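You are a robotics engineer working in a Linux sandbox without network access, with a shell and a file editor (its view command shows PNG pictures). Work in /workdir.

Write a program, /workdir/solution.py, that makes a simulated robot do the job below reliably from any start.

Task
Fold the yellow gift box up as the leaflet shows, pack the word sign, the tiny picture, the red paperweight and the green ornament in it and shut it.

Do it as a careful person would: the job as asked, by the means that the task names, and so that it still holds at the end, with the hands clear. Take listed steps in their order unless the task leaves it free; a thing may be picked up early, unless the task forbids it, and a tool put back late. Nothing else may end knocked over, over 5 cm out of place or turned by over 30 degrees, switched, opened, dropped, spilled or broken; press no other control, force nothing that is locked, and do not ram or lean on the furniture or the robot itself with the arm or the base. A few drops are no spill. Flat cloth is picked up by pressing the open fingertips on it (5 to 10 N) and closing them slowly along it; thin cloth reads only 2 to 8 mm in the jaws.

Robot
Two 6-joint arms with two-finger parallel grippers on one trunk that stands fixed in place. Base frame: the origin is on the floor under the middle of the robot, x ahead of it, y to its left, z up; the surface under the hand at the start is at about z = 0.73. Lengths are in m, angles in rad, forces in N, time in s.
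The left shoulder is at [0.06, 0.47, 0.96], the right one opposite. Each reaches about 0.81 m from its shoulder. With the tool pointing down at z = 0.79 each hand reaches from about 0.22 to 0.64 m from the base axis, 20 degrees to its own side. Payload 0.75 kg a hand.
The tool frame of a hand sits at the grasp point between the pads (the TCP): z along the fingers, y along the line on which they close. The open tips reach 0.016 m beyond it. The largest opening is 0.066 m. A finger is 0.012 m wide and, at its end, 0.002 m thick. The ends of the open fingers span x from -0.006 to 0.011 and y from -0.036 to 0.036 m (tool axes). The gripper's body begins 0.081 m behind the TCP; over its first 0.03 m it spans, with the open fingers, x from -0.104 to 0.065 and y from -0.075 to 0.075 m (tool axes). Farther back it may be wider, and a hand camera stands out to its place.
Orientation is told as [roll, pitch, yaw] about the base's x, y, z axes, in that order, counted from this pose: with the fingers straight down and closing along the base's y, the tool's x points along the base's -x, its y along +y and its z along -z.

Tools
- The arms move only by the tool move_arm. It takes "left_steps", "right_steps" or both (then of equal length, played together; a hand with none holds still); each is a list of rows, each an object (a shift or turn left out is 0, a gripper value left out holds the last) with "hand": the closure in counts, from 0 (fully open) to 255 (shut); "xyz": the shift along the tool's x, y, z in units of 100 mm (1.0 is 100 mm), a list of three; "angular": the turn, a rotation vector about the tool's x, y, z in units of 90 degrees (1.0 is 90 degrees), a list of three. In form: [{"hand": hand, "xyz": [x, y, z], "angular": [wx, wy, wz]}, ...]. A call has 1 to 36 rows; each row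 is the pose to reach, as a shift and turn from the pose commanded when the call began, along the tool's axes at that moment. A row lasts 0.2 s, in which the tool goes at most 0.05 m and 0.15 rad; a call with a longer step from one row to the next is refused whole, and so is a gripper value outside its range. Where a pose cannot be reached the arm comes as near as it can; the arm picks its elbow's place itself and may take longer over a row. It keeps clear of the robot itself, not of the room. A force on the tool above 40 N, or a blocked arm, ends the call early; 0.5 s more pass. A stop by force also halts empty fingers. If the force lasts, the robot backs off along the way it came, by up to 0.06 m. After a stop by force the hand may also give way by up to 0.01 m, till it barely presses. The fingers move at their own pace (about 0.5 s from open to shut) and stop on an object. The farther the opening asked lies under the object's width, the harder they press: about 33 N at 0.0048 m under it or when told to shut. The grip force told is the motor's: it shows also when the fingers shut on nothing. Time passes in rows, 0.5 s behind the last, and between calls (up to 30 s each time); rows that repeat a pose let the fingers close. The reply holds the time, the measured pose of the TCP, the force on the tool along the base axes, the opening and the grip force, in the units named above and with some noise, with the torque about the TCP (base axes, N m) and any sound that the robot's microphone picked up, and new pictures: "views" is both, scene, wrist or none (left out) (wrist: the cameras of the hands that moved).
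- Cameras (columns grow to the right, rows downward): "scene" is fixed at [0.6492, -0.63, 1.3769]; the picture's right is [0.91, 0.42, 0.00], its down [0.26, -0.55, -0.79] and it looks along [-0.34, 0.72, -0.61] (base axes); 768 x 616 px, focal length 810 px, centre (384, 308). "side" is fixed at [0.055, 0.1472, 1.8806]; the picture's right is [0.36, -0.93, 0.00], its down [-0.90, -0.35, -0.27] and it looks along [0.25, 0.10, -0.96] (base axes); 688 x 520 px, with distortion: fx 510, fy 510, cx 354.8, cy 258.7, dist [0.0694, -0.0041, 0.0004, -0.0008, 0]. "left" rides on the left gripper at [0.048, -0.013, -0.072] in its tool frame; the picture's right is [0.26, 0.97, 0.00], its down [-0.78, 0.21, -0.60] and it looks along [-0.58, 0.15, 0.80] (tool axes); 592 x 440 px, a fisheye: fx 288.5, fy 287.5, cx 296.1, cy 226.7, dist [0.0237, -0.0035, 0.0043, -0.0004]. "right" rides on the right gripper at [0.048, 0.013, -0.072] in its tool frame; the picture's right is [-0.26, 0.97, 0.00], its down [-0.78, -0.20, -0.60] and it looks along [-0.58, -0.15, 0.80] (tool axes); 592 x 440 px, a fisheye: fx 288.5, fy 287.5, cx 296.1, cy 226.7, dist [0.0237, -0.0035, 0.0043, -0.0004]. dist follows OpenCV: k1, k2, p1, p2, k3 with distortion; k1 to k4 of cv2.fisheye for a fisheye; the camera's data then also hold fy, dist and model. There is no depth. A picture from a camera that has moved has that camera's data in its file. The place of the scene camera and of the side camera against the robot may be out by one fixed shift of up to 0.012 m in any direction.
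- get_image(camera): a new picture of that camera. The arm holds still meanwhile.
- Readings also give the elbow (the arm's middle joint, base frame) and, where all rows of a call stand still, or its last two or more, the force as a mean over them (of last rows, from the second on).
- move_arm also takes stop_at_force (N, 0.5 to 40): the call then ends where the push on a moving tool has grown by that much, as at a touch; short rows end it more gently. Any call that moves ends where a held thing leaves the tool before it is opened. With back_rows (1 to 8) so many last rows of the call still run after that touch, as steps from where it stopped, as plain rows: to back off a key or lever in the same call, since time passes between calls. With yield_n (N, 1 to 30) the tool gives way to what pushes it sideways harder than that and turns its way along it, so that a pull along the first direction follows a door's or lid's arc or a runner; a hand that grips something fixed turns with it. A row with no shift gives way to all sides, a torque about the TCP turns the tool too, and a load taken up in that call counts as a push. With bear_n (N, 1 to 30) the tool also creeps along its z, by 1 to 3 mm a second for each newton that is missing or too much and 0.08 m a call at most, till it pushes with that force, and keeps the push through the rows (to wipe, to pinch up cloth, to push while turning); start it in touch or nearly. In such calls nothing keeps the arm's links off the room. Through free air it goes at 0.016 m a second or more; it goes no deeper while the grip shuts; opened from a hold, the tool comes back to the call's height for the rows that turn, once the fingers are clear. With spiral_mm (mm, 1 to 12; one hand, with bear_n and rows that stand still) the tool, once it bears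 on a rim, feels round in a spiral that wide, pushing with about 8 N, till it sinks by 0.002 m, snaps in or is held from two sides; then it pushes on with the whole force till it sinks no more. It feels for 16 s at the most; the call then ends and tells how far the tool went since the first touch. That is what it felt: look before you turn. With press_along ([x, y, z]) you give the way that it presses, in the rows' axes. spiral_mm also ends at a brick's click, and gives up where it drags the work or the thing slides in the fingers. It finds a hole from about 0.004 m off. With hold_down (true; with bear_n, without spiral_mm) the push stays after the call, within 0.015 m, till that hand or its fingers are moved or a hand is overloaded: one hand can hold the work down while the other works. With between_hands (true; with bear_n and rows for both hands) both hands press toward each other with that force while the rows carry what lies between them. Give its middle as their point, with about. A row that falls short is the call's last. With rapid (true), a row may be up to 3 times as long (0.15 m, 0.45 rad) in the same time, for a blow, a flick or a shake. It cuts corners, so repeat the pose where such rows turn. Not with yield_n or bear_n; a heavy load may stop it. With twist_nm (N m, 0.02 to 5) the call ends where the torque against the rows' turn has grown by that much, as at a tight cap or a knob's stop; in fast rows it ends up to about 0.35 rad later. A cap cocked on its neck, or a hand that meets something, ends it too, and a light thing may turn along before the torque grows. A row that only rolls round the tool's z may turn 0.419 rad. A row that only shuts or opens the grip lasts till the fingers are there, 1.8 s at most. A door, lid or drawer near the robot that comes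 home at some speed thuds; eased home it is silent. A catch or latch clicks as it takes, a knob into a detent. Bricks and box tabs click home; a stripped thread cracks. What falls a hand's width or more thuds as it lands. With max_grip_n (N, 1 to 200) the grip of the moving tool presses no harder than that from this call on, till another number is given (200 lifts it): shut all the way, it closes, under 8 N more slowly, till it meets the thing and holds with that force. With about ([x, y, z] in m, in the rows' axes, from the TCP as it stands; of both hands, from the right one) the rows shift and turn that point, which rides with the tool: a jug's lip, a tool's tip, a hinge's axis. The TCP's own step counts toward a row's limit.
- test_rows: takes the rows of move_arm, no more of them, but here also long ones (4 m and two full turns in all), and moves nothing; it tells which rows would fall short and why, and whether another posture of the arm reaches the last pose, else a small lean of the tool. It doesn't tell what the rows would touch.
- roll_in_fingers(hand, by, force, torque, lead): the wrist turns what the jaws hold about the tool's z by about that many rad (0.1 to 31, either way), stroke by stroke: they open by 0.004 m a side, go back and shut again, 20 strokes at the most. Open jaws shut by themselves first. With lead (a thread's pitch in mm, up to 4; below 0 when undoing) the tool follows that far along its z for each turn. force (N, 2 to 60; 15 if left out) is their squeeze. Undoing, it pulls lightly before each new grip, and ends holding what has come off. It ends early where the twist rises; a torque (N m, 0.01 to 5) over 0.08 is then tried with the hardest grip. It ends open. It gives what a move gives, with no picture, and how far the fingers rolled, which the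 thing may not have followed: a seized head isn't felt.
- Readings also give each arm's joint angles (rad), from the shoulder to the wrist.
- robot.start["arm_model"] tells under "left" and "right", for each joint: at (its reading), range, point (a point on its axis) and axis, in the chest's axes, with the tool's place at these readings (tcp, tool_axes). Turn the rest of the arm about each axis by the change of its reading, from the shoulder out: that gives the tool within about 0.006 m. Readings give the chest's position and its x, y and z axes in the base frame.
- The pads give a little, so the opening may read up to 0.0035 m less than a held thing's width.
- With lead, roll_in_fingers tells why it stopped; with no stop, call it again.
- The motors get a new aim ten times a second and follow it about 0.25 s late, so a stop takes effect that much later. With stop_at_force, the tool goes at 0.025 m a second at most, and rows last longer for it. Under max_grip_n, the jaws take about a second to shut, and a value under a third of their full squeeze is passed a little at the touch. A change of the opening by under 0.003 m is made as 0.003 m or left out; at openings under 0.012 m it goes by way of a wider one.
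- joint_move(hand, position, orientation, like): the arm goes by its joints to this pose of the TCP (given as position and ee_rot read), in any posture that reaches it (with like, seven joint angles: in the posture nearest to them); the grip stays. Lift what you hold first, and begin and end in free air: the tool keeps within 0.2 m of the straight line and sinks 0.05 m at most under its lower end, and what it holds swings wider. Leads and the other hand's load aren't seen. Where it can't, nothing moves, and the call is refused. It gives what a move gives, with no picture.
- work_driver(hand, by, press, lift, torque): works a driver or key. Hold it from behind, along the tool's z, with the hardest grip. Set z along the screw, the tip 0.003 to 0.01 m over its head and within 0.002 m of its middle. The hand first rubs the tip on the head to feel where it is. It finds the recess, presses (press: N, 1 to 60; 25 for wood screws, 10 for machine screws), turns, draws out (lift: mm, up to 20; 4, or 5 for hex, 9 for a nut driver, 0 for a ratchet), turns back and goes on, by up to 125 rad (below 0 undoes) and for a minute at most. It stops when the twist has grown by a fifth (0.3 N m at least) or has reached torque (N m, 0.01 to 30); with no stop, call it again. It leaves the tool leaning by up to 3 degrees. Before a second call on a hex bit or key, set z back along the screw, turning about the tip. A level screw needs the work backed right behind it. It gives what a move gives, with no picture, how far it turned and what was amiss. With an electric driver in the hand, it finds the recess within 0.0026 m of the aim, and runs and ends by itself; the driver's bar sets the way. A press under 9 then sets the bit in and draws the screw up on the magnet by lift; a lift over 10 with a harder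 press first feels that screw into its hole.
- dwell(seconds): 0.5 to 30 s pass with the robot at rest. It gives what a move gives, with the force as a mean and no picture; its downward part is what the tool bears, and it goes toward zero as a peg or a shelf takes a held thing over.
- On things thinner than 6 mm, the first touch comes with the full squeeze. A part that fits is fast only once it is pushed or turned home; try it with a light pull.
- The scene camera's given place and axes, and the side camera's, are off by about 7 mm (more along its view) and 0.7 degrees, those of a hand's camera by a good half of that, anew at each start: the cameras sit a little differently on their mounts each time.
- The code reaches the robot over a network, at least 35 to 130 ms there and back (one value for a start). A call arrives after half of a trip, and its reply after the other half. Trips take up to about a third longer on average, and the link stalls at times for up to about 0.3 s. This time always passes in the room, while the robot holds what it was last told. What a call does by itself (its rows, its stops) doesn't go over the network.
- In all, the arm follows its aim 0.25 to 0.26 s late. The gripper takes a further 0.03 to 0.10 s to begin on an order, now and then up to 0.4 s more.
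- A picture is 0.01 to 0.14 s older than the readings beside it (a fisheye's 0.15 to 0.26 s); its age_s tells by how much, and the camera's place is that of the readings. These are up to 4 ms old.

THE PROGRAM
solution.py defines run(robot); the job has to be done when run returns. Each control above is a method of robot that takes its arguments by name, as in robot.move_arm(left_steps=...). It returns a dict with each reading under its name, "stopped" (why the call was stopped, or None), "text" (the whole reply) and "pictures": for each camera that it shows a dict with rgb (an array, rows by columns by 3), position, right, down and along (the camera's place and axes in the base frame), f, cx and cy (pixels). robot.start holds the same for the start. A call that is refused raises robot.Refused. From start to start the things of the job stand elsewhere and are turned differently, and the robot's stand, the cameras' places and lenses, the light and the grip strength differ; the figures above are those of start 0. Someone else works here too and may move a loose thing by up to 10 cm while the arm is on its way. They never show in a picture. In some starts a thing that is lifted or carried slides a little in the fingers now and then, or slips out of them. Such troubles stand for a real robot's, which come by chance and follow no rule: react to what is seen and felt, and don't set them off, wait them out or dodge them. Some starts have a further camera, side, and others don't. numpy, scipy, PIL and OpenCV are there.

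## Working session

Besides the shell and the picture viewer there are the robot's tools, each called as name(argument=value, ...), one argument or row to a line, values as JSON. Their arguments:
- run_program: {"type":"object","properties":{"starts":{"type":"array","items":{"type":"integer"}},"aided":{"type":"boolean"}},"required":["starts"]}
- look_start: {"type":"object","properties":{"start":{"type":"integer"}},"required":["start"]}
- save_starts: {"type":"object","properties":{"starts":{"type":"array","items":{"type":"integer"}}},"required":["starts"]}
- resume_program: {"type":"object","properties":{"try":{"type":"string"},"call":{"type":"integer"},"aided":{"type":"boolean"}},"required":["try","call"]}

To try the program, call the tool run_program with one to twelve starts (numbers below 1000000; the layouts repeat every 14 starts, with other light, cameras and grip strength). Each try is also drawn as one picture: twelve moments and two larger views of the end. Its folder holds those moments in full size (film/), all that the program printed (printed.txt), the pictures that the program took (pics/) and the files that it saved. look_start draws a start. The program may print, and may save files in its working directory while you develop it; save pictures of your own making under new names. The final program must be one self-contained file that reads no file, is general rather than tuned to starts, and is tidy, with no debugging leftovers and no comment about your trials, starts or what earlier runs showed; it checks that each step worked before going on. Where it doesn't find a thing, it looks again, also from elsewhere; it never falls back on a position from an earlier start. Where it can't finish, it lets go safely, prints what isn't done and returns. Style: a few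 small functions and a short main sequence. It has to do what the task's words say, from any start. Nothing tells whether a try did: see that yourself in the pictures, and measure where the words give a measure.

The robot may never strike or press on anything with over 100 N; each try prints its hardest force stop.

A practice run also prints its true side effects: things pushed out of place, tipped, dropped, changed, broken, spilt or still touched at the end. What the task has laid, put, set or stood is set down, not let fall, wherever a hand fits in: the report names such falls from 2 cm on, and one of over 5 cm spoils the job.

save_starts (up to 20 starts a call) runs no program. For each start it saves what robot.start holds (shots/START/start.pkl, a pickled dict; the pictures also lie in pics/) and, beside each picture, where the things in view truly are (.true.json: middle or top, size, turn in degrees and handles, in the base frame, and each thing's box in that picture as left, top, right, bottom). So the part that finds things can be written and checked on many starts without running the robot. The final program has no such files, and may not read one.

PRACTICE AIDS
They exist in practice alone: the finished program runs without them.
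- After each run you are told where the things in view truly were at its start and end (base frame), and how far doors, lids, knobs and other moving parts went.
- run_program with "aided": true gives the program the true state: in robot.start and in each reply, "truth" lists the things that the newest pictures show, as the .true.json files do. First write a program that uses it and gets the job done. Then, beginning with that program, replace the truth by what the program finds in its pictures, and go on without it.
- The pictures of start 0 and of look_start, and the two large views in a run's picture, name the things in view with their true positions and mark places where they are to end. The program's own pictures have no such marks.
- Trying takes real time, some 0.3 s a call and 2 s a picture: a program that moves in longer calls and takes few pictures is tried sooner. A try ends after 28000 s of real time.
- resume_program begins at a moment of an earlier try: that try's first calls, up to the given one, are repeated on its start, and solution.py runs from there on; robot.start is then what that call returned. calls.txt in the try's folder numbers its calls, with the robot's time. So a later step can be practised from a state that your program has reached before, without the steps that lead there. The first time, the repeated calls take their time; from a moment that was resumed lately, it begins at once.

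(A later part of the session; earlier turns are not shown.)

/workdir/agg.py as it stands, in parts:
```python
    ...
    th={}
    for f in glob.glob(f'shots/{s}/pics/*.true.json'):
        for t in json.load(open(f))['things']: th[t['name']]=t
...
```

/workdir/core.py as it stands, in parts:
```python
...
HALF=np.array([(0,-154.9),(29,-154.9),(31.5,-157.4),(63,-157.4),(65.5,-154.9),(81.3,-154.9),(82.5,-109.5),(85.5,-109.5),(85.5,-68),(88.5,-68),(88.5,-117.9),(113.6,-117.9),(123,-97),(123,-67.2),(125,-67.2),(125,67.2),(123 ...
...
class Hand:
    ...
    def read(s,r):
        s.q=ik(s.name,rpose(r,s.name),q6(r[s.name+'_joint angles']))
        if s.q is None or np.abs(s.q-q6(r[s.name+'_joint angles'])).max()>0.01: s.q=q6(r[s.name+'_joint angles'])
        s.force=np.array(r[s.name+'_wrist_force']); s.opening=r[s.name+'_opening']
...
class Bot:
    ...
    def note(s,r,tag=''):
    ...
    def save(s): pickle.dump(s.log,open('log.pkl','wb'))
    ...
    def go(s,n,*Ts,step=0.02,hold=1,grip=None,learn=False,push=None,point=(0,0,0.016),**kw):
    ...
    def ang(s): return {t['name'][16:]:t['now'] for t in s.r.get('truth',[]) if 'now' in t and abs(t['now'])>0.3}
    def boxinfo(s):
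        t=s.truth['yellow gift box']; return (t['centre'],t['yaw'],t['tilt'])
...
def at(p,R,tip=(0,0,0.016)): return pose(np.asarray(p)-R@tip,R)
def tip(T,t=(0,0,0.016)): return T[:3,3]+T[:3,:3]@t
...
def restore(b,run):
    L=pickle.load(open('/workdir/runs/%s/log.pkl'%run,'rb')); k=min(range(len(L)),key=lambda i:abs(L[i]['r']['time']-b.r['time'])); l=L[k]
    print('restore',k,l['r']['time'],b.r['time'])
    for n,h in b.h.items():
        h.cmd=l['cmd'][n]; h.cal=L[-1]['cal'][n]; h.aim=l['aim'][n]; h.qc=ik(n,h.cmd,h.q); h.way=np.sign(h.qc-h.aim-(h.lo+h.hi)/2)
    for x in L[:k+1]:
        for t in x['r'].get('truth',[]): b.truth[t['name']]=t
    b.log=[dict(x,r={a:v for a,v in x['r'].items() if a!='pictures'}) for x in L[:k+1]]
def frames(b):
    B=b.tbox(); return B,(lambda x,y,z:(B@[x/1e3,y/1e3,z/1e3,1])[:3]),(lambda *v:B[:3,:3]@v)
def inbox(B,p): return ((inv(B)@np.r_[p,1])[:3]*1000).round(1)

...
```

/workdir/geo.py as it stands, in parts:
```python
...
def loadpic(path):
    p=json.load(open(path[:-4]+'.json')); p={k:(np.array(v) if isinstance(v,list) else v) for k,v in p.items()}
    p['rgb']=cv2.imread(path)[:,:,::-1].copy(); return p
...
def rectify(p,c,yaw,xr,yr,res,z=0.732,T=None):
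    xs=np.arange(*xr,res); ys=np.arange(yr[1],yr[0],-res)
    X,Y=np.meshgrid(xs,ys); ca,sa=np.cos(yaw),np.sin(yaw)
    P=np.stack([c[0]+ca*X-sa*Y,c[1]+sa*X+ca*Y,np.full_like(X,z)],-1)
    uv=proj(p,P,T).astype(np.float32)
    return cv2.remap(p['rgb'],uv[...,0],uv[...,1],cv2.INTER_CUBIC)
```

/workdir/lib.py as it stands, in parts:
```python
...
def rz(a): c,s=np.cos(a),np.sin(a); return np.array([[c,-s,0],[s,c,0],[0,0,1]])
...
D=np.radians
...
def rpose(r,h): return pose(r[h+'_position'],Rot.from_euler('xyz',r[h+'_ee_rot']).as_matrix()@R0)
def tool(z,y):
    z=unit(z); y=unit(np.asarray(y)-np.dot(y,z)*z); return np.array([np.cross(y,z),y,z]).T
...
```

```bash
cd /workdir; cat lib.py; echo ------; cat core.py; echo ------; cat solution.py
```

```text
import numpy as np, pickle
from scipy.spatial.transform import Rotation as Rot
R0=np.diag([-1.,1,-1])
SG={'left':-1,'right':1}
def rx(a): c,s=np.cos(a),np.sin(a); return np.array([[1,0,0],[0,c,-s],[0,s,c]])
def ry(a): c,s=np.cos(a),np.sin(a); return np.array([[c,0,s],[0,1,0],[-s,0,c]])
def rz(a): c,s=np.cos(a),np.sin(a); return np.array([[c,-s,0],[s,c,0],[0,0,1]])
def pose(p,R=np.eye(3)):
    T=np.eye(4); T[:3,:3]=R; T[:3,3]=p; return T
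inv=np.linalg.inv
D=np.radians
def unit(v): v=np.asarray(v,float); return v/np.linalg.norm(v)
def shoulder(h): return np.array([0.06,-0.47*SG[h],0.96])
def chain(h,q):
    s=SG[h]; p=shoulder(h); R=rz(s*q[0]); P=[p,p]; A=[s*R[:,2],R[:,1]]
    R=R@ry(q[1]); p=p+R@[0.06,0,0.3]; P.append(p); A.append(R[:,1])
    R=R@ry(q[2]); p=p+R@[0,0,0.3]; P.append(p); A.append(s*R[:,2])
    R=R@rz(s*q[3]); P.append(p); A.append(R[:,1])
    R=R@ry(q[4]); P.append(p); A.append(s*R[:,2])
    p=p+R@[0,0,0.2]; R=R@rz(s*q[5])
    return pose(p,R),np.array(P),np.array(A)
def fk(h,q): return chain(h,q)[0]
def jac(h,q):
    T,P,A=chain(h,q); return np.vstack([np.cross(A,T[:3,3]-P).T,A.T])
def wrap(a): return (a+np.pi)%(2*np.pi)-np.pi
def ik(h,T,near=None):
    s=SG[h]; w=T[:3,3]-0.2*T[:3,2]-shoulder(h); a=np.arctan2(w[1],w[0]); r=np.hypot(*w[:2]); d=np.linalg.norm(w)
    L=np.hypot(.06,.3); o=np.arctan2(.06,.3)
    if d>L+.3: return None
    q2=np.arctan2(r,w[2])-np.arccos((L*L+d*d-.09)/(2*L*d))-o
    q4=np.pi-np.arccos((L*L+.09-d*d)/(2*L*.3))+o
    M=(rz(a)@ry(q2+q4)).T@T[:3,:3]
    b=np.arccos(np.clip(M[2,2],-1,1)); u=np.arctan2(M[1,2],M[0,2]); v=np.arctan2(M[2,1],-M[2,0])
    c=[np.array([s*a,q2,q4,s*u,b,s*v]),np.array([s*a,q2,q4,s*wrap(u+np.pi),-b,s*wrap(v+np.pi)])]
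    if near is None: return c[0]
    return min(c,key=lambda q:np.abs(q-near).sum())
def q6(l): return np.array(l)[[0,1,3,4,5,6]]
def rpose(r,h): return pose(r[h+'_position'],Rot.from_euler('xyz',r[h+'_ee_rot']).as_matrix()@R0)
def tool(z,y):
    z=unit(z); y=unit(np.asarray(y)-np.dot(y,z)*z); return np.array([np.cross(y,z),y,z]).T
def lerp(A,B,t):
    return pose(A[:3,3]*(1-t)+B[:3,3]*t,A[:3,:3]@Rot.from_rotvec(t*Rot.from_matrix(A[:3,:3].T@B[:3,:3]).as_rotvec()).as_matrix())
def dist(A,B): return np.linalg.norm(A[:3,3]-B[:3,3]),Rot.from_matrix(A[:3,:3].T@B[:3,:3]).magnitude()
np.set_printoptions(precision=4,suppress=True,linewidth=200)
class Dev:
    """raw commanded-pose control with a log"""
    def __init__(s,robot):
        s.robot=robot; s.r=robot.start; s.cmd={h:rpose(s.r,h) for h in SG}; s.log=[]
    def note(s,r,tag=''):
        s.r=r
        s.log.append(dict(r={k:v for k,v in r.items() if k not in('text',)},cmd={h:s.cmd[h].copy() for h in SG},tag=tag))
        if r['stopped']: print('STOP',r['stopped'])
        return r
    def save(s): pickle.dump(s.log,open('log.pkl','wb'))
    def jm(s,h,T):
        q=ik(h,T)
        r=s.robot.joint_move(hand=h,position=T[:3,3].tolist(),orientation=Rot.from_matrix(T[:3,:3]@R0).as_euler('xyz').tolist(),like=np.insert(q,2,0).tolist())
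        s.cmd[h]=T.copy(); return s.note(r)
    def rows(s,h,Ts,grip=None,tag='',**kw):
        rows=[]
        for T in Ts:
            d=inv(s.cmd[h])@T
            x={'xyz':(d[:3,3]*10).tolist(),'angular':(Rot.from_matrix(d[:3,:3]).as_rotvec()/(np.pi/2)).tolist()}
            if grip is not None: x['hand']=grip
            rows.append(x)
        r=s.robot.move_arm(**{h+'_steps':rows},**kw); s.cmd[h]=Ts[-1].copy()
        if r['stopped'] and 'measured one' in r['stopped']: s.cmd[h]=rpose(r,h)
        return s.note(r,tag)
    def go(s,h,T,step=0.025,hold=0,**kw):
        a,b=dist(s.cmd[h],T); n=max(1,int(np.ceil(max(a/step,b/0.12))))
        return s.rows(h,[lerp(s.cmd[h],T,(i+1)/n) for i in range(n)]+[T]*hold,**kw)
    def ang(s):
        return {t['name'][16:]:t['now'] for t in s.r.get('truth',[]) if 'now' in t and abs(t['now'])>0.3}
    def box(s):
        return [(t['centre'],t['yaw'],t['tilt']) for t in s.r.get('truth',[]) if t['name']=='yellow gift box']
------
import numpy as np, pickle, cv2
from lib import *
from geo import proj, campose
from scipy.optimize import least_squares
from scipy.ndimage import map_coordinates, gaussian_filter
import fit0
from fit0 import twist
TABLE=0.73; KP=np.array([75,165,200,60,150,30.])
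HALF=np.array([(0,-154.9),(29,-154.9),(31.5,-157.4),(63,-157.4),(65.5,-154.9),(81.3,-154.9),(82.5,-109.5),(85.5,-109.5),(85.5,-68),(88.5,-68),(88.5,-117.9),(113.6,-117.9),(123,-97),(123,-67.2),(125,-67.2),(125,67.2),(123,67.2),(123,94),(113.2,114.4),(88.5,114.4),(88.5,68),(85.5,68),(85.5,113),(81.2,113),(81.2,115),(90.8,118.5),(100.1,128.2),(107.1,139.4),(112.5,151.5),(112.5,223.4),(81.2,235.7),(81.2,241),(76.2,241),(65.3,273),(0,273)],float)
OP,ON,_=fit0.samples(HALF)
class Hand:
    def __init__(s,name,r):
        s.name=name; s.cmd=rpose(r,name); s.cal=np.zeros(12); s.read(r); s.qc=s.q.copy(); s.aim=s.q.copy()
        s.lo=np.array([-.001,-.036,-.016,-.004,-.003,-.003]); s.hi=np.array([.001,-.007,.003,.004,.005,.003]); s.way=np.zeros(6); s.grip=0; s.push=np.zeros(3)
    def read(s,r):
        s.q=ik(s.name,rpose(r,s.name),q6(r[s.name+'_joint angles']))
        if s.q is None or np.abs(s.q-q6(r[s.name+'_joint angles'])).max()>0.01: s.q=q6(r[s.name+'_joint angles'])
        s.force=np.array(r[s.name+'_wrist_force']); s.opening=r[s.name+'_opening']
    @property
    def T(s): return fk(s.name,s.q+s.cal[:6])
    def plan(s,Ts,push=None,point=(0,0,0.016)):
        q=s.q; out=[]; ref=q.copy(); F1=np.zeros(3) if push is None else np.asarray(push,float); F0=s.push; s.push=F1
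        for i,T in enumerate(Ts):
            q=ik(s.name,T,q+s.cal[:6])
            if q is None: raise RuntimeError('out of reach %s %s'%(s.name,T[:3,3]))
            if q[4]<0.15: print('!! wrist near singular',s.name,q)
            q=q-s.cal[:6]; d=q-ref; m=np.abs(d)>0.001
            s.way=np.where(m,np.sign(d),s.way); ref=np.where(m,q,ref)
            F=F0+(F1-F0)*min(1,(i+1)/min(3,len(Ts))); e=jac(s.name,q).T@np.r_[F,np.cross(T[:3,:3]@point,F)]/KP
            if np.abs(q-s.q).max()<0.008 and np.linalg.norm(F1)>np.linalg.norm(F0): s.way=np.clip(e/((s.hi-s.lo)/2),-1,1)
            out.append(q+e+(s.lo+s.hi)/2+s.way*(s.hi-s.lo)/2)
        s.aim=q; return out
class Bot:
    def __init__(s,robot):
        s.robot=robot; s.r=robot.start; s.h={n:Hand(n,s.r) for n in SG}; s.log=[]; s.truth={}; s.note(s.r)
    def note(s,r,tag=''):
        s.r=r
        for h in s.h.values(): h.read(r)
        for t in r.get('truth',[]): s.truth[t['name']]=t
        s.log.append(dict(r={k:v for k,v in r.items() if k not in('text',)},cmd={n:h.cmd.copy() for n,h in s.h.items()},aim={n:h.aim.copy() for n,h in s.h.items()},cal={n:h.cal.copy() for n,h in s.h.items()},tag=tag))
        if r['stopped']: print('STOP',r['stopped'])
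        extra=[l for l in r['text'].split('\n') if not l.startswith(('left_','right_','time','chest','left joints','right joints','stops so far'))]
        if extra: print('   >>',' | '.join(extra)[:300])
        return r
    def save(s): pickle.dump(s.log,open('log.pkl','wb'))
    def jm(s,n,T):
        h=s.h[n]; q=ik(n,T,np.array([1,0,1,0,1,0.]))
        r=s.robot.joint_move(hand=n,position=T[:3,3].tolist(),orientation=Rot.from_matrix(T[:3,:3]@R0).as_euler('xyz').tolist(),like=np.insert(q,2,0).tolist())
        h.cmd=T.copy(); h.qc=q; return s.note(r)
    def send(s,cmds,grips={},tag='',**kw):
        N=max(len(c) for c in cmds.values())
        for k in range(0,N,36):
            a={}; last={}
            for n,Q in cmds.items():
                Q=list(Q)+[Q[-1]]*(N-len(Q)); h=s.h[n]; rows=[]
                for q in Q[k:k+36]:
                    d=inv(h.cmd)@fk(n,q)
                    rows.append({'xyz':(d[:3,3]*10).tolist(),'angular':(Rot.from_matrix(d[:3,:3]).as_rotvec()/(np.pi/2)).tolist()})
                    if grips.get(n) is not None: rows[-1]['hand']=h.grip=grips[n]
                a[n+'_steps']=rows; last[n]=q
            r=s.robot.move_arm(**a,**(kw if k+36>=N else {}))
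            for n,q in last.items(): s.h[n].cmd=fk(n,q); s.h[n].qc=q
            if r['stopped'] and 'measured one' in r['stopped']:
                for n in last: s.h[n].cmd=rpose(r,n); s.h[n].qc=q6(r[n+'_joint angles'])
            s.note(r,tag)
        return r
    def dense(s,n,Ts,step,start=None):
        A=s.h[n].T if start is None else start; out=[]
        for B in Ts:
            a,b=dist(A,B); k=max(1,int(np.ceil(max(a/step,b/min(0.1,step*8))-1e-6)))
            out+=[lerp(A,B,(i+1)/k) for i in range(k)]; A=B
        return out
    def go(s,n,*Ts,step=0.02,hold=1,grip=None,learn=False,push=None,point=(0,0,0.016),**kw):
        h=s.h[n]; q0=h.q; P=s.dense(n,Ts,step)
        if push is not None and len(P)<3: P+=[P[-1]]*(3-len(P))
        if step>0.006:
            B=P.pop(); A=P[-1] if P else h.T; P+=[lerp(A,B,.6),lerp(A,B,.9),B]
        Q=h.plan(P,push,point); r=s.send({n:Q+[Q[-1]]*hold},{n:grip},**kw)
        if learn:
            m=np.abs(h.q-q0)>0.01; e=h.qc-h.q
            h.hi+=0.3*(m&(h.way>0))*(e-h.hi); h.lo+=0.3*(m&(h.way<0))*(e-h.lo)
        return r
    def fly(s,n,T,**kw):
        h=s.h[n]; a=h.q+h.cal[:6]; c=ik(n,T); k=int(np.ceil(max(np.abs(c-a).max()/0.08,dist(h.T,T)[0]/0.03,1)))
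        return s.go(n,*[fk(n,a+(c-a)*(i+1)/k) for i in range(k)],step=0.04,**kw)
    def err(s,n):
        h=s.h[n]; return ((tip(h.T)-tip(fk(n,h.aim+h.cal[:6])))*1000).round(1)
    def ang(s): return {t['name'][16:]:t['now'] for t in s.r.get('truth',[]) if 'now' in t and abs(t['now'])>0.3}
    def boxinfo(s):
        t=s.truth['yellow gift box']; return (t['centre'],t['yaw'],t['tilt'])
    def tbox(s):
        t=s.truth['yellow gift box']; yaw=D(t['yaw'])
        for k in ['lid','back wall']:
            u=[x for x in s.r.get('truth',[]) if x['name']=='yellow gift box '+k and abs(x['now'])<1]
            if u:
                v=np.array(u[0]['centre'])-t['centre']; y2=np.arctan2(v[1],v[0])-np.pi/2; yaw+=np.clip(wrap(y2-yaw),-.009,.009); break
        return pose([*t['centre'][:2],TABLE],rz(yaw))
def calibrate(b,B,views):
    def res(x):
        Bx=B@twist(np.r_[x[24:26],0,0,0,x[26]]); out=[x[24:27]/[.001,.001,.005]]
        for k in (0,12): out+=[x[k:k+6]/.03,x[k+6:k+9]/.004,x[k+9:k+12]/.007]
        for n,q,M,Tc in views:
            c=x[:12] if n=='left' else x[12:24]
            E=inv(fk(n,q+c[:6])@twist(c[6:]))@Bx@Tc@inv(M); out.append(np.r_[E[:3,3]/.001,Rot.from_matrix(E[:3,:3]).as_rotvec()/.005])
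        return np.concatenate(out)
    s=least_squares(res,np.zeros(27),loss='soft_l1',x_scale=.01); b.h['left'].cal=s.x[:12]; b.h['right'].cal=s.x[12:24]
    print('cal',(s.x*1000).round(1),'rms',np.sqrt((s.fun[27:].reshape(-1,6)**2).mean(0)))
def at(p,R,tip=(0,0,0.016)): return pose(np.asarray(p)-R@tip,R)
def tip(T,t=(0,0,0.016)): return T[:3,3]+T[:3,:3]@t
def park(n): return pose([0.33,-0.33*SG[n],0.98],R0)
def survey(b):
    B=b.tbox(); views=[]
    for n,o in [('left','right'),('right','left')]:
        s=-SG[n]; h=b.h[n]
        if n=='left': b.jm(o,park(o)); b.jm(n,pose([0.35,0.05,0.92],R0))
        for (x,y,z,tx,ty,a) in [(0,0,.13,.3,.3,0),(-.04,.05,.09,0,.7,.6),(.04,.06,.09,.6,.1,-.8),(0,.0,.07,.0,.0,1.0),(0.02,0.02,.08,-.3,.4,-1.)]:
            p=(B@[-x*0-s*y*0.6,0.03+x,z,1])[:3]; T=pose(p,tool([tx,-s*ty,-1],[-np.sin(a*s),np.cos(a*s),0]))
            r=b.fly(n,T,views='wrist'); pic=r['pictures'][n]; M=inv(rpose(r,n))@campose(pic)
            Tc,g,off,sc=fit0.fitpose(pic,inv(B)@campose(pic),OP,ON)
            if g.sum()>70: views.append((n,h.q.copy(),M,Tc))
            print(n,g.sum(),((h.q-h.aim)*1000).round(),b.err(n))
        b.fly(n,park(n))
    calibrate(b,B,views)
    pickle.dump({n:(h.cal,h.lo,h.hi) for n,h in b.h.items()},open('cal.pkl','wb'))
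def restore(b,run):
    L=pickle.load(open('/workdir/runs/%s/log.pkl'%run,'rb')); k=min(range(len(L)),key=lambda i:abs(L[i]['r']['time']-b.r['time'])); l=L[k]
    print('restore',k,l['r']['time'],b.r['time'])
    for n,h in b.h.items():
        h.cmd=l['cmd'][n]; h.cal=L[-1]['cal'][n]; h.aim=l['aim'][n]; h.qc=ik(n,h.cmd,h.q); h.way=np.sign(h.qc-h.aim-(h.lo+h.hi)/2)
    for x in L[:k+1]:
        for t in x['r'].get('truth',[]): b.truth[t['name']]=t
    b.log=[dict(x,r={a:v for a,v in x['r'].items() if a!='pictures'}) for x in L[:k+1]]
def frames(b):
    B=b.tbox(); return B,(lambda x,y,z:(B@[x/1e3,y/1e3,z/1e3,1])[:3]),(lambda *v:B[:3,:3]@v)
def inbox(B,p): return ((inv(B)@np.r_[p,1])[:3]*1000).round(1)

def hold(b,n,p,R,F=15,TP=(0,0,0.016),grip=255):
    h=b.h[n]; b.fly(n,at(p+[0,0,.04],R,TP),grip=grip); b.go(n,at(p+[0,0,.008],R,TP)); b.go(n,at(p+[0,0,-.001],R,TP),step=.003)
    b.go(n,h.T,push=(0,0,-F),point=TP,step=.003); print('hold',((tip(h.T,TP)-p)*1000).round(1),h.force)
------
import sys; sys.path.insert(0,'/workdir')
from core import *
def run(robot):
    b=Bot(robot); restore(b,'011_start5')
    B,W,V=frames(b); L=b.h['left']
    TP=(0,0,0.016); t=D(50); Rl=tool(V(np.sin(t),0,-np.cos(t)),V(-1,0,0)); A=lambda p:at(W(*p),Rl,TP)
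    rep=lambda *a:print(*a,inbox(B,tip(L.T,TP)),L.force,b.ang(),b.boxinfo()[0])
    b.go('left',A((-140,0,25)),grip=255); b.go('left',A((-135,0,2)),step=.003)
    b.go('left',A((-120,0,3)),step=.003,views='wrist'); rep('under')
    P=lambda a:A((-85.5-32*np.cos(D(a)),0,32*np.sin(D(a)))); lo=10
    for a in (50,80,100,120,135):
        b.go('left',*[P(x) for x in range(lo,a+1,5)],step=.006,views='wrist'); rep(a); lo=a-40
        b.go('left',*[P(x) for x in range(a,lo-1,-10)],step=.006,views='wrist'); rep('back')
    b.go('left',A((-120,0,40))); 
    for k in range(2): robot.dwell(seconds=30); b.note(robot.get_image(camera='scene')); rep('30s')
    b.save()
```

```bash
cd /workdir; cat runs/012_start5/printed.txt; cat runs/012_start5/calls.txt | tail -25; ls runs/012_start5 runs/012_start5/film runs/012_start5/pics | head -80; cat runs/011_start5/solution.py; cat geo.py; cat fit0.py
```

```text
restore 30 100.6 100.6
under [-122.     3.4    3.1] [-6.1  7.3  6.6] {'left side': 9.8} [0.329, -0.025, 0.731]
50 [-114.9    4.    19.3] [-2.9  9.7 -8.5] {'left side': 36.2} [0.329, -0.025, 0.731]
back [-120.8    4.4    5.3] [-5.8  9.2  6.7] {'left side': 14.1} [0.329, -0.025, 0.731]
80 [-95.6   5.5  31.6] [-2.3  6.6 -5.7] {'left side': 73.4} [0.329, -0.025, 0.731]
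back [-110.4    1.6   21. ] [ 1.8 -0.2  3.3] {'left side': 44.2} [0.329, -0.025, 0.731]
100 [-86.    5.3  29.8] [-5.2  9.3  4.5] {'left side': 90.1} [0.329, -0.025, 0.731]
back [-103.1    1.6   28. ] [ 1.9 -0.9  3.6] {'left side': 58.6} [0.329, -0.025, 0.731]
120 [-74.6   7.6  28.2] [-3.8 10.6  6.7] {'left side': 112.9} [0.329, -0.025, 0.731]
back [-91.3   0.9  34.1] [ 5.3 -4.8 -8.9] {'left side': 81.3} [0.329, -0.026, 0.731]
135 [-65.9   8.1  24. ] [-5.4  9.4  7. ] {'left side': 131.4} [0.329, -0.026, 0.731]
back [-83.8   1.7  32.8] [ 5.  -5.1 -7.8] {'left side': 94.4} [0.329, -0.026, 0.731]
Traceback (most recent call last):
  File "solution.py", line 15, in run
    for k in range(2): robot.dwell(seconds=30); b.note(robot.get_image(camera='scene')); rep('30s')
                                                ~~~~~~^^^^^^^^^^^^^^^^^^^^^^^^^^^^^^^^^
  File "/workdir/core.py", line 38, in note
    for h in s.h.values(): h.read(r)
                           ~~~~~~^^^
  File "/workdir/core.py", line 16, in read
    s.q=ik(s.name,rpose(r,s.name),q6(r[s.name+'_joint angles']))
                  ~~~~~^^^^^^^^^^
  File "/workdir/lib.py", line 38, in rpose
    def rpose(r,h): return pose(r[h+'_position'],Rot.from_euler('xyz',r[h+'_ee_rot']).as_matrix()@R0)
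                                ~^^^^^^^^^^^^^^^
KeyError: 'left_position'
22 83.4 s move_arm
23 85.5 s move_arm
24 89.5 s move_arm
25 91.1 s move_arm
26 92.7 s move_arm
27 95.5 s move_arm
28 96.8 s move_arm
29 98.2 s move_arm
30 100.6 s move_arm
31 103.6 s move_arm
32 106.1 s move_arm
33 107.9 s move_arm
34 110.7 s move_arm
35 112.7 s move_arm
36 116.5 s move_arm
37 118.4 s move_arm
38 121.8 s move_arm
39 123.8 s move_arm
40 127.2 s move_arm
41 129.2 s move_arm
42 132.3 s move_arm
43 134.3 s move_arm
44 135.9 s move_arm
45 166.4 s dwell
46 166.5 s get_image
runs/012_start5:
calls.txt
film
film.png
pics
printed.txt
solution.py

runs/012_start5/film:
00_61s.png
01_69s.png
02_78s.png
03_90s.png
04_95s.png
05_101s.png
06_106s.png
07_113s.png
08_122s.png
09_166s.png
10_166s.png
11_167s.png

runs/012_start5/pics:
046_left.json
046_left.png
051_left.json
051_left.png
052_left.json
052_left.png
053_left.json
053_left.png
055_left.json
055_left.png
056_left.json
056_left.png
057_left.json
057_left.png
059_left.json
059_left.png
060_left.json
060_left.png
061_left.json
061_left.png
063_left.json
063_left.png
064_left.json
064_left.png
068_scene.json
068_scene.png
import sys; sys.path.insert(0,'/workdir')
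from core import *
def run(robot):
    b=Bot(robot); restore(b,'005_start5')
    B,W,V=frames(b); L=b.h['left']
    hold(b,'right',W(20,25,2),tool(V(-.6,.1,-1),V(-1,0,0)),F=17)
    TP=(0,0.033,0.016)
    for what,td,N,da in (('side',10,12,5),('side',3,15,10),('ear',10,10,5),('ear',3,12,10),('ear',20,12,10)):
        if what=='side': u=np.array([1,0,0.]); c=np.array([-125,25,0.]); piv=np.array([-85.5,0,0]); rot=ry; key='left side'
        else: u=np.array([.9,-.43,0]); c=np.array([-118,104,0.]); piv=np.array([0,67.2,0]); rot=rx; key='left back ear'
        t=D(td); Rl=tool(V(*(u*np.sin(t)+[0,0,-np.cos(t)])),V(*-u)); A=lambda p:at(W(*p),Rl,TP)
        rep=lambda *a:print(*a,inbox(B,tip(L.T,TP)),L.force,b.ang(),b.boxinfo())
        b.go('left',A(c-8*u+[0,0,40]),grip=0,views='wrist'); B,W,V=frames(b)
        b.go('left',A(c-8*u+[0,0,8])); b.go('left',A(c-8*u),A(c+u),step=.002)
        b.go('left',L.T,push=V(*(u*N+[0,0,-5])),point=TP,step=.003); rep(what,td,N,da)
        p0=inbox(B,tip(L.T,TP)); Q=[]; L.way=np.zeros(6)
        for a in np.radians(np.arange(da,36,da)):
            F=V(*(rot(a)@(u*N+[0,0,(4 if what=='side' else 1)*min(1,a/0.2)]))); L.push=F; q=L.q
            Q+=L.plan([A(piv+rot(a)@(p0-piv))],F,TP); L.q=L.aim
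        b.send({'left':Q+[Q[-1]]},views='wrist'); rep('  up')
        b.go('left',A(c-12*u+[0,0,25]),step=.003,views='wrist'); rep('  back')
        if b.ang().get(key,0)>5: break
    b.save()
import numpy as np, cv2, json
def loadpic(path):
    p=json.load(open(path[:-4]+'.json')); p={k:(np.array(v) if isinstance(v,list) else v) for k,v in p.items()}
    p['rgb']=cv2.imread(path)[:,:,::-1].copy(); return p
def campose(p):
    T=np.eye(4); R=np.array([p['right'],p['down'],p['along']]).T
    u,_,v=np.linalg.svd(R); T[:3,:3]=u@v; T[:3,3]=p['position']; return T
def proj(p,X,T=None):
    T=campose(p) if T is None else T
    c=(np.asarray(X)-T[:3,3])@T[:3,:3]
    x,y,z=c[...,0],c[...,1],c[...,2]
    m=p.get('model')
    if m=='fisheye':
        r=np.hypot(x,y)+1e-12; t=np.arctan2(r,z); k=p['dist']; t2=t*t
        s=t*(1+t2*(k[0]+t2*(k[1]+t2*(k[2]+t2*k[3]))))/r
        u,v=x*s,y*s
    else:
        u,v=x/z,y/z
        if m=='radial':
            k=p['dist']; r2=u*u+v*v; g=1+r2*(k[0]+r2*(k[1]+r2*k[4]))
            u,v=u*g+2*k[2]*u*v+k[3]*(r2+2*u*u),v*g+k[2]*(r2+2*v*v)+2*k[3]*u*v
    return np.stack([p['cx']+p['f']*u,p['cy']+p.get('fy',p['f'])*v],-1)
def rectify(p,c,yaw,xr,yr,res,z=0.732,T=None):
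    xs=np.arange(*xr,res); ys=np.arange(yr[1],yr[0],-res)
    X,Y=np.meshgrid(xs,ys); ca,sa=np.cos(yaw),np.sin(yaw)
    P=np.stack([c[0]+ca*X-sa*Y,c[1]+sa*X+ca*Y,np.full_like(X,z)],-1)
    uv=proj(p,P,T).astype(np.float32)
    return cv2.remap(p['rgb'],uv[...,0],uv[...,1],cv2.INTER_CUBIC)
from lib import *
from geo import *
from scipy.optimize import least_squares
from scipy.ndimage import map_coordinates, gaussian_filter
HALF=np.array([(0,-154),(29,-154),(30,-157),(63,-157),(64,-154),(81.5,-154),(81.5,-109.5),(84.5,-109.5),(84.5,-68),(87,-68),(87,-117),(114,-117),(123,-100),(123,-67.2),(125,-67.2),(125,67.2),(123,67.2),(123,95),(113,113),(87,113),(87,68),(84.5,68),(84.5,109.7),(81.2,109.7),(81.2,115),(92,122),(104,135),(111,150),(111,222),(81.2,236),(81.2,241),(75,241),(63,272),(0,272)],float)
def samples(half,step=4.,skip=(8,9,19,20,21)):
    P=[];N=[];I=[]
    for i in range(len(half)-1):
        a,b=half[i],half[i+1]; l=np.linalg.norm(b-a)
        if l<7 or i in (7,9,19,21): continue
        n=max(1,int((l-4)/step)); t=(np.arange(n)+.5)/n*(l-4)/l+2/l
        for s in (1,-1):
            P.append((a+t[:,None]*(b-a))*[s,1]); N.append(np.tile(np.array([b[1]-a[1],a[0]-b[0]])/l*[s,1],(n,1))); I+=[i]*n
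    return np.vstack(P)/1000,np.vstack(N),np.array(I)
def yellow(rgb):
    f=rgb.astype(np.float32)+8; return np.log(f[...,1]/f[...,2]), f[...,1]
def twist(x): return pose(x[:3],Rot.from_rotvec(x[3:]).as_matrix())
def match(p,Y,G,T,P,N,z,rad):
    X=np.c_[P,np.full(len(P),z)]; u=proj(p,X,T); tg=proj(p,X+np.c_[-N[:,1],N[:,0],0*N[:,0]]*1e-3,T)-u; o=proj(p,X+np.c_[N,0*N[:,0]]*1e-3,T)-u
    n=np.c_[tg[:,1],-tg[:,0]]; n/=np.linalg.norm(n,axis=1)[:,None]; sc=(n*o).sum(1); n*=np.sign(sc)[:,None]
    s=np.arange(-rad-3,rad+3.01,.5); U=u[:,None]+n[:,None]*s[None,:,None]
    y=map_coordinates(Y,[U[...,1],U[...,0]],order=1,cval=np.nan); g=map_coordinates(G,[U[...,1],U[...,0]],order=1,cval=0)
    dy=y[:,4:-8]-y[:,8:-4]; ins=y[:,:-12]; ok=(ins>0.6)&(y[:,12:]<0.55)&(g[:,12:]>60)&(g[:,:-12]>60)
    dy=np.where(ok,np.nan_to_num(dy),0); k=dy.argmax(1); r=np.arange(len(k)); good=(dy[r,k]>0.15)&(k>0)&(k<dy.shape[1]-1)
    k=np.clip(k,1,dy.shape[1]-2); a,b,c=dy[r,k-1],dy[r,k],dy[r,k+1]; off=s[6:-6][k]+.25*(a-c)/np.minimum(a-2*b+c,-1e-6)
    return X,u+n*off[:,None],n,good,np.abs(sc),off
def fitpose(p,T,P,N,z=0.0025,rads=(30,20,12,6,3,3),piv=None):
    Y,G=yellow(p['rgb']); Y=gaussian_filter(Y,.6); T0=T.copy(); x=np.zeros(6); C=pose([0,0,0.09])
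    for rad in rads:
        X,m,n,g,sc,off=match(p,Y,G,T,P,N,z,rad)
        f=lambda x:np.r_[((proj(p,X[g],T0@C@twist(x)@inv(C))-m[g])*n[g]).sum(1),x[:3]/0.01*rad/3,x[3:]/0.06*rad/3]
        x=least_squares(f,x,loss='cauchy',f_scale=rad/4,x_scale=[.01]*3+[.06]*3).x; T=T0@C@twist(x)@inv(C)
    X,m,n,g,sc,off=match(p,Y,G,T,P,N,z,4)
    return T,g,off,sc
if __name__=='__main__':
    L=pickle.load(open('runs/003_start5/log.pkl','rb')); B=pose([0.329,-0.023,0.73],rz(D(-88.5)))
    P,N,I=samples(HALF); acc=0;wt=0; out=[]
    for l in L:
        for h,p in l['r']['pictures'].items():
            T0=inv(B)@campose(p); T,g,off,sc=fitpose(p,T0,P,N)
            Tt=inv(B)@rpose(l['r'],h); E=T@inv(T0)@Tt
            print(h,g.sum(),'%.2f'%np.median(np.abs(off[g])),((B@E)[:3,3]-(B@Tt)[:3,3])*1000,np.degrees(Rot.from_matrix((inv(Tt)@E)[:3,:3]).as_rotvec()))
            if g.sum()>70:
                im=rectify(p,(0,0),0,(-.135,.135),(-.17,.285),0.00033,0.0025,T).astype(float); w=(im[...,1]>75)*1.0/max(T[2,3],.1)**3
                acc=acc+im*w[...,None]; wt=wt+w
    cv2.imwrite('pics/m.png',(acc/(wt[...,None]+1e-9))[:,:,::-1].clip(0,255))
```

View /workdir/start0/pics/000_scene.png

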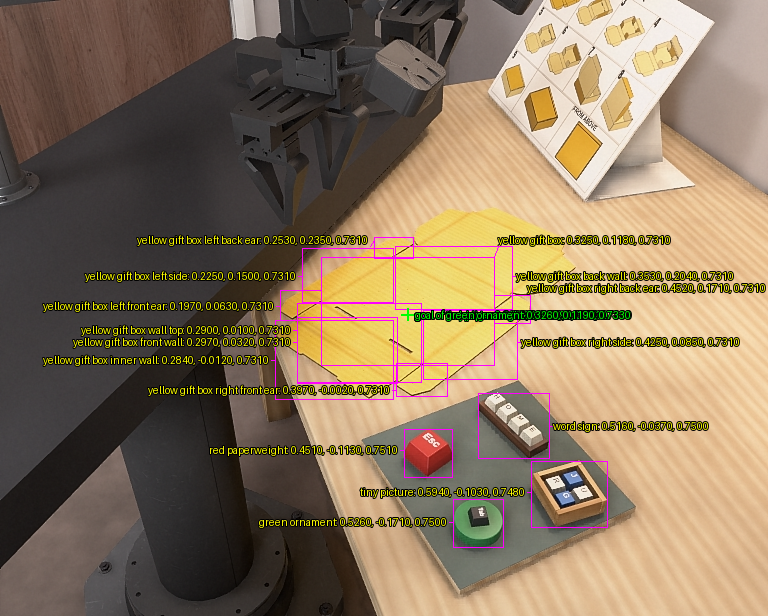

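View /workdir/runs/012_start5/film.png

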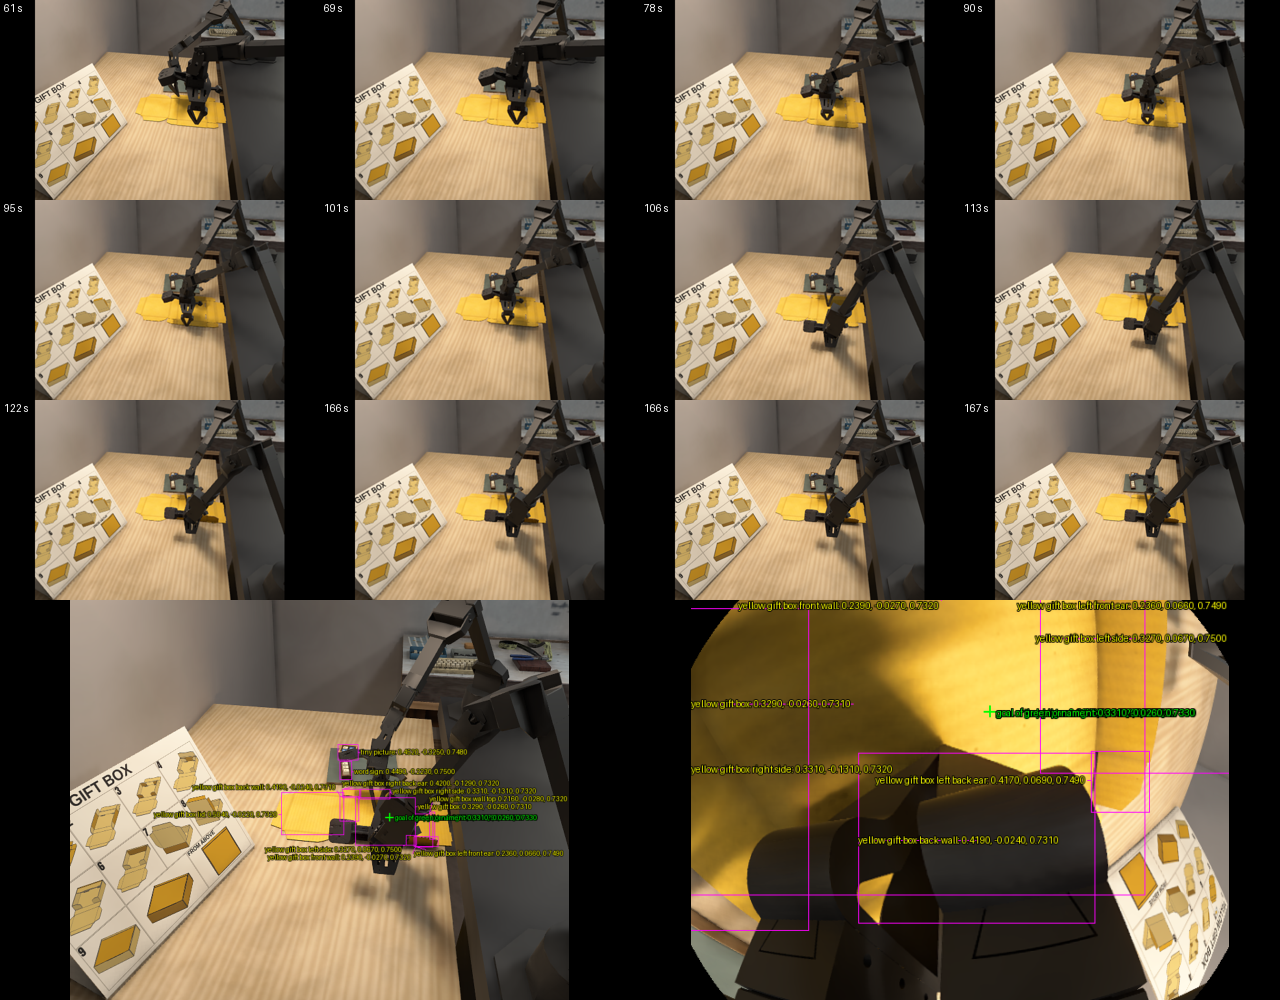

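```bash
cd /workdir; grep -h STOP runs/*/printed.txt | sort | uniq -c | cut -c1-500; python3 - <<'E'
import json,glob
t=json.load(open(glob.glob('shots/0/pics/*scene.true.json')[0]))
print(type(t)); 
L=t if isinstance(t,list) else list(t.values())[0]
for x in L[:40]: print({k:v for k,v in x.items() if k!='box'})
E
python3 - <<'E'
import re
s=open('/workdir/core.py').read()
s=s.replace("""        s.r=r
        for h in s.h.values(): h.read(r)
        for t in""","""        if 'left_position' not in r: r=dict(s.r,**r)
        s.r=r
        for h in s.h.values(): h.read(r)
        for t in""")
s=s.replace("for n in last: s.h[n].cmd=rpose(r,n)","for n in s.h: s.h[n].cmd=rpose(r,n)")
open('/workdir/core.py','w').write(s)
E
cat > solution.py <<'E'
import sys; sys.path.insert(0,'/workdir')
from core import *
def run(robot):
    b=Bot(robot); restore(b,'011_start5')
    try: main(b,robot)
    finally: b.save()
def main(b,robot):
    B,W,V=frames(b); L=b.h['left']
    TP=(0,0,0.016); t=D(50); Rl=tool(V(np.sin(t),0,-np.cos(t)),V(-1,0,0)); A=lambda p:at(W(*p),Rl,TP)
    rep=lambda *a:print(*a,b.r['time'],inbox(B,tip(L.T,TP)),L.force,b.ang(),b.boxinfo()[0])
    b.go('left',A((-140,0,25)),grip=255); b.go('left',A((-135,0,2)),step=.003)
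    b.go('left',A((-120,0,3)),step=.003)
    P=lambda a:A((-85.5-32*np.cos(D(a)),0,32*np.sin(D(a))+3*(a>150))); lo=10
    for a,dw in ((100,0),(140,0),(140,20),(180,0),(180,20)):
        b.go('left',*[P(x) for x in range(lo,a+1,5)],step=.006,views='wrist'); rep(a); lo=30
        if dw: b.note(robot.dwell(seconds=dw))
        b.go('left',*[P(x) for x in range(a,lo-1,-20)],step=.02,views='wrist'); rep('back')
        b.note(robot.dwell(seconds=10)); b.note(robot.get_image(camera='left')); rep('10s')
    b.note(robot.dwell(seconds=30)); b.note(robot.get_image(camera='left')); rep('30s')
E
```

```text
      1 STOP stopped in row 11 (left hand): the force on the tool passed its limit at 40 N (the readings are from after the stop); the commanded pose is now the measured one
      1 STOP stopped in row 3 (right hand): the force on the tool passed its limit at 45 N (the readings are from after the stop); the commanded pose is now the measured one
<class 'dict'>Traceback (most recent call last):
  File "<stdin>", line 5, in <module>
TypeError: 'float' object is not subscriptable
```

resume_program(
  try="runs/011_start5",
  call=30,
  aided=true,
)

```text
start 5: the program ran to its end; ended at 275 s after 27 calls; force stops 1, the hardest at 40 N; side effects: gift box is still touched; picture: runs/013_start5/film.png
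truly, at the start (base frame, m): yellow gift box middle [0.329, -0.023, 0.731], turned -89.0 degrees; word sign middle [0.449, -0.223, 0.75], turned -79.0 degrees; yellow gift box inside top [0.331, -0.023, 0.733], turned -89.0 degrees; tiny picture middle [0.452, -0.325, 0.748], turned -93.0 degrees; red paperweight middle [0.349, -0.226, 0.751], turned -71.0 degrees; green ornament middle [0.357, -0.321, 0.75], turned -105.0 degrees; yellow gift box back wall middle [0.419, -0.021, 0.731], turned to -0.0 degrees (shut 90.0, open 0.0); yellow gift box left side middle [0.326, 0.082, 0.731], turned to 0.0 degrees (shut 90.0, open 0.0); yellow gift box left back ear middle [0.416, 0.084, 0.731], turned to 0.0 degrees (shut 90.0, open 0.0); yellow gift box front wall middle [0.239, -0.026, 0.731], turned to -0.0 degrees (shut 90.0, open 0.0); yellow gift box left front ear middle [0.235, 0.079, 0.731], turned to 0.0 degrees (shut 90.0, open 0.0); yellow gift box right side middle [0.332, -0.128, 0.731], turned to 0.0 degrees (shut 90.0, open 0.0); yellow gift box wall top middle [0.216, -0.026, 0.731], turned to -0.0 degrees (shut 90.0, open 0.0); yellow gift box right back ear middle [0.421, -0.126, 0.731], turned to 0.0 degrees (shut 90.0, open 0.0); yellow gift box lid middle [0.504, -0.019, 0.731], turned to -0.0 degrees (shut 90.0, open 0.0); yellow gift box inner wall middle [0.193, -0.027, 0.731], turned to -0.0 degrees (shut 90.0, open 0.0)
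truly, at the end (base frame, m): yellow gift box middle [0.33, -0.046, 0.731], turned -87.0 degrees; word sign middle [0.449, -0.223, 0.75], turned -79.0 degrees; yellow gift box inside top [0.332, -0.046, 0.733], turned -87.0 degrees; tiny picture middle [0.452, -0.325, 0.748], turned -93.0 degrees; red paperweight middle [0.349, -0.226, 0.751], turned -71.0 degrees; green ornament middle [0.357, -0.321, 0.75], turned -105.0 degrees; yellow gift box left side middle [0.325, 0.041, 0.751], turned to 85.5 degrees (shut 90.0, open 0.0); yellow gift box back wall middle [0.42, -0.041, 0.731], turned to 0.0 degrees (shut 90.0, open 0.0); yellow gift box left back ear middle [0.414, 0.052, 0.75], turned to -15.8 degrees (shut 90.0, open 0.0); yellow gift box right side middle [0.335, -0.151, 0.732], turned to 0.2 degrees (shut 90.0, open 0.0); yellow gift box left front ear middle [0.235, 0.043, 0.75], turned to -15.7 degrees (shut 90.0, open 0.0); yellow gift box front wall middle [0.24, -0.051, 0.732], turned to 0.1 degrees (shut 90.0, open 0.0); yellow gift box right back ear middle [0.425, -0.146, 0.732], turned to 0.2 degrees (shut 90.0, open 0.0); yellow gift box wall top middle [0.217, -0.052, 0.732], turned to -0.0 degrees (shut 90.0, open 0.0); yellow gift box lid middle [0.505, -0.037, 0.732], turned to -0.0 degrees (shut 90.0, open 0.0); yellow gift box right front ear middle [0.244, -0.155, 0.732], turned to 0.0 degrees (shut 90.0, open 0.0)
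truly, parts that move: yellow gift box back wall turns from 90 (shut) to 0 (open) degrees: -0 at the start, -0 to 0.2 on the way, 0 at the end; yellow gift box left side turns from 90 (shut) to 0 (open) degrees: 0 at the start, 0 to 149 on the way, 85.5 at the end; yellow gift box left back ear turns from 90 (shut) to 0 (open) degrees: 0 at the start, -37.6 to 0.1 on the way, -15.8 at the end; yellow gift box front wall turns from 90 (shut) to 0 (open) degrees: -0 at the start, -0 to 0.2 on the way, 0.1 at the end; yellow gift box left front ear turns from 90 (shut) to 0 (open) degrees: 0 at the start, -37.3 to 0 on the way, -15.7 at the end; yellow gift box right side turns from 90 (shut) to 0 (open) degrees: 0 at the start, 0 to 0.2 on the way, 0.2 at the end; yellow gift box wall top turns from 90 (shut) to 0 (open) degrees: -0 at the start, -0 to -0 on the way, -0 at the end; yellow gift box right back ear turns from 90 (shut) to 0 (open) degrees: 0 at the start, 0 to 0.2 on the way, 0.2 at the end
restore 30 100.6 100.6
100 112.7 [-86.4   6.4  30.9] [-5.2  9.8  5.6] {'left side': 90.0} [0.329, -0.025, 0.731]
back 114.7 [-110.4    0.4   21.6] [ 2.1 -1.7  2.7] {'left side': 45.1} [0.329, -0.025, 0.731]
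   >> taken
10s 125.2 [-111.5   -0.9   20.1] [ 0.9 -0.4  3. ] {'left side': 44.6} [0.329, -0.025, 0.731]
140 130.7 [-64.6   7.6  22.7] [-6.7 11.6  9.2] {'left side': 136.1, 'left back ear': -2.5, 'left front ear': -2.5} [0.329, -0.025, 0.731]
back 133.0 [-109.    -0.6   21.9] [ 1.6 -2.   4.1] {'left side': 69.6, 'left back ear': -0.9, 'left front ear': -0.9} [0.329, -0.025, 0.731]
   >> taken
10s 143.8 [-110.    -2.    20.3] [ 0.1 -0.7  2.9] {'left side': 69.6, 'left front ear': -0.9, 'left back ear': -0.9} [0.329, -0.025, 0.731]
140 149.2 [-63.8   5.1  22.9] [-5.7 12.2  9.9] {'left side': 136.5, 'left back ear': -3.6, 'left front ear': -3.6} [0.329, -0.025, 0.731]
back 172.2 [-110.     0.2   20.9] [ 1.9 -1.5  3.7] {'left side': 83.2} [0.329, -0.026, 0.731]
   >> taken
10s 182.8 [-111.1   -1.2   19.2] [ 0.4 -0.1  1.9] {'left side': 83.2} [0.329, -0.026, 0.731]
STOP stopped in row 30 (left hand): the force on the tool passed its limit at 40 N (the readings are from after the stop); the commanded pose is now the measured one
   >> stopped in row 30 (left hand): the force on the tool passed its limit at 40 N (the readings are from after the stop); the commanded pose is now the measured one
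180 189.5 [-57.3   5.4  18.5] [ 1.2 -0.4  1. ] {'left side': 149.0, 'left back ear': -37.6, 'left front ear': -37.3} [0.33, -0.027, 0.731]
back 192.3 [-105.9    1.8   29.1] [ 1.4 -1.1  4.8] {'left side': 85.6, 'left back ear': -15.0, 'left front ear': -15.0} [0.33, -0.046, 0.731]
   >> taken
10s 202.8 [-107.4    0.8   27.5] [-0.1 -1.   1.6] {'left side': 85.5, 'left back ear': -15.0, 'left front ear': -15.0} [0.33, -0.046, 0.731]
180 210.3 [-47.9   8.1  18.3] [-3.4  5.9  9. ] {'left side': 137.9, 'left back ear': -15.0, 'left front ear': -15.0} [0.33, -0.046, 0.731]
back 233.8 [-106.     2.5   29.2] [ 1.3 -2.6  2.8] {'left side': 85.5, 'left back ear': -15.9, 'left front ear': -15.8} [0.33, -0.046, 0.731]
   >> taken
10s 244.4 [-107.5    1.2   27.7] [ 0.5 -0.6  2.3] {'left side': 85.5, 'left back ear': -15.9, 'left front ear': -15.8} [0.33, -0.046, 0.731]
   >> taken
30s 275.0 [-108.6    0.3   25.5] [ 0.   0.8 -0.4] {'left side': 85.5, 'left back ear': -15.8, 'left front ear': -15.7} [0.33, -0.046, 0.731]
```

```bash
cd /workdir
python3 - <<'E'
import json,glob
t=json.load(open(glob.glob('shots/0/pics/*scene.true.json')[0]))
print(t.keys())
for k,v in t.items():
    if isinstance(v,list):
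        for x in v:
            if 'gift box ' not in x['name']: print({k:v for k,v in x.items() if k!='box'})
E
cat > lay.py <<'E'
from core import *; from geo import *; import json,glob
ims=[]
for s in range(14):
    T={}
    for f in glob.glob(f'shots/{s}/pics/*.true.json'):
        for v in json.load(open(f)).values():
            if isinstance(v,list):
                for x in v: T[x['name']]=x
    res=.003; f=f'shots/{s}/pics/000_scene.png'; p=loadpic(f)
    im=rectify(p,(0,0),-np.pi/2,(-.6,.5),(0,.9),res,.73)[:,:,::-1].copy()
    px=lambda P:np.c_[(-P[:,1]+.6)/res,(.9-P[:,0])/res].round().astype(np.int32)
    b=T['yellow gift box']; O=np.vstack([HALF,HALF[::-1]*[-1,1]])/1e3@rz(D(b['yaw']))[:2,:2].T+b['centre'][:2]
    cv2.polylines(im,[px(O)],True,(0,0,255),1)
    for n in ['word sign','tiny picture','red paperweight','green ornament']:
        if n in T: cv2.circle(im,tuple(px(np.array([T[n]['centre']]))[0].tolist()),5,(255,0,0),1)
    for y in (-.47,.47):
        c=tuple(px(np.array([[.06,y]]))[0].tolist()); cv2.circle(im,c,int(.6/res),(0,255,0),1); cv2.circle(im,c,4,(0,255,0),-1)
    cv2.line(im,(0,int(.74/res)),(400,int(.74/res)),(255,255,0),1)
    cv2.putText(im,f"{s} {b['yaw']:.0f} {b['centre'][0]:.2f},{b['centre'][1]:.2f}",(3,15),0,.5,(255,255,255),2); ims.append(im)
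ims+=[ims[0]*0]*2
cv2.imwrite('pics/m.png',np.vstack([np.hstack(ims[i:i+4]) for i in range(0,16,4)]))
E
python3 lay.py
```

```text
dict_keys(['time_s', 'things'])
{'name': 'yellow gift box', 'centre': [0.325, 0.118, 0.731], 'size': [0.171, 0.141, 0.003], 'yaw': -18.0, 'tilt': 0, 'foot_top_z': [0.73, 0.733]}
{'name': 'word sign', 'centre': [0.516, -0.037, 0.75], 'size': [0.084, 0.026, 0.022], 'yaw': -32.0, 'tilt': 0, 'foot_top_z': [0.739, 0.761]}
{'name': 'tiny picture', 'centre': [0.594, -0.103, 0.748], 'size': [0.052, 0.052, 0.019], 'yaw': -46.0, 'tilt': 0, 'foot_top_z': [0.739, 0.758]}
{'name': 'red paperweight', 'centre': [0.451, -0.113, 0.751], 'size': [0.036, 0.036, 0.024], 'yaw': -24.0, 'tilt': 0, 'foot_top_z': [0.739, 0.763]}
{'name': 'green ornament', 'centre': [0.526, -0.171, 0.75], 'size': [0.046, 0.046, 0.022], 'yaw': -58.0, 'tilt': 0, 'foot_top_z': [0.739, 0.761]}
```

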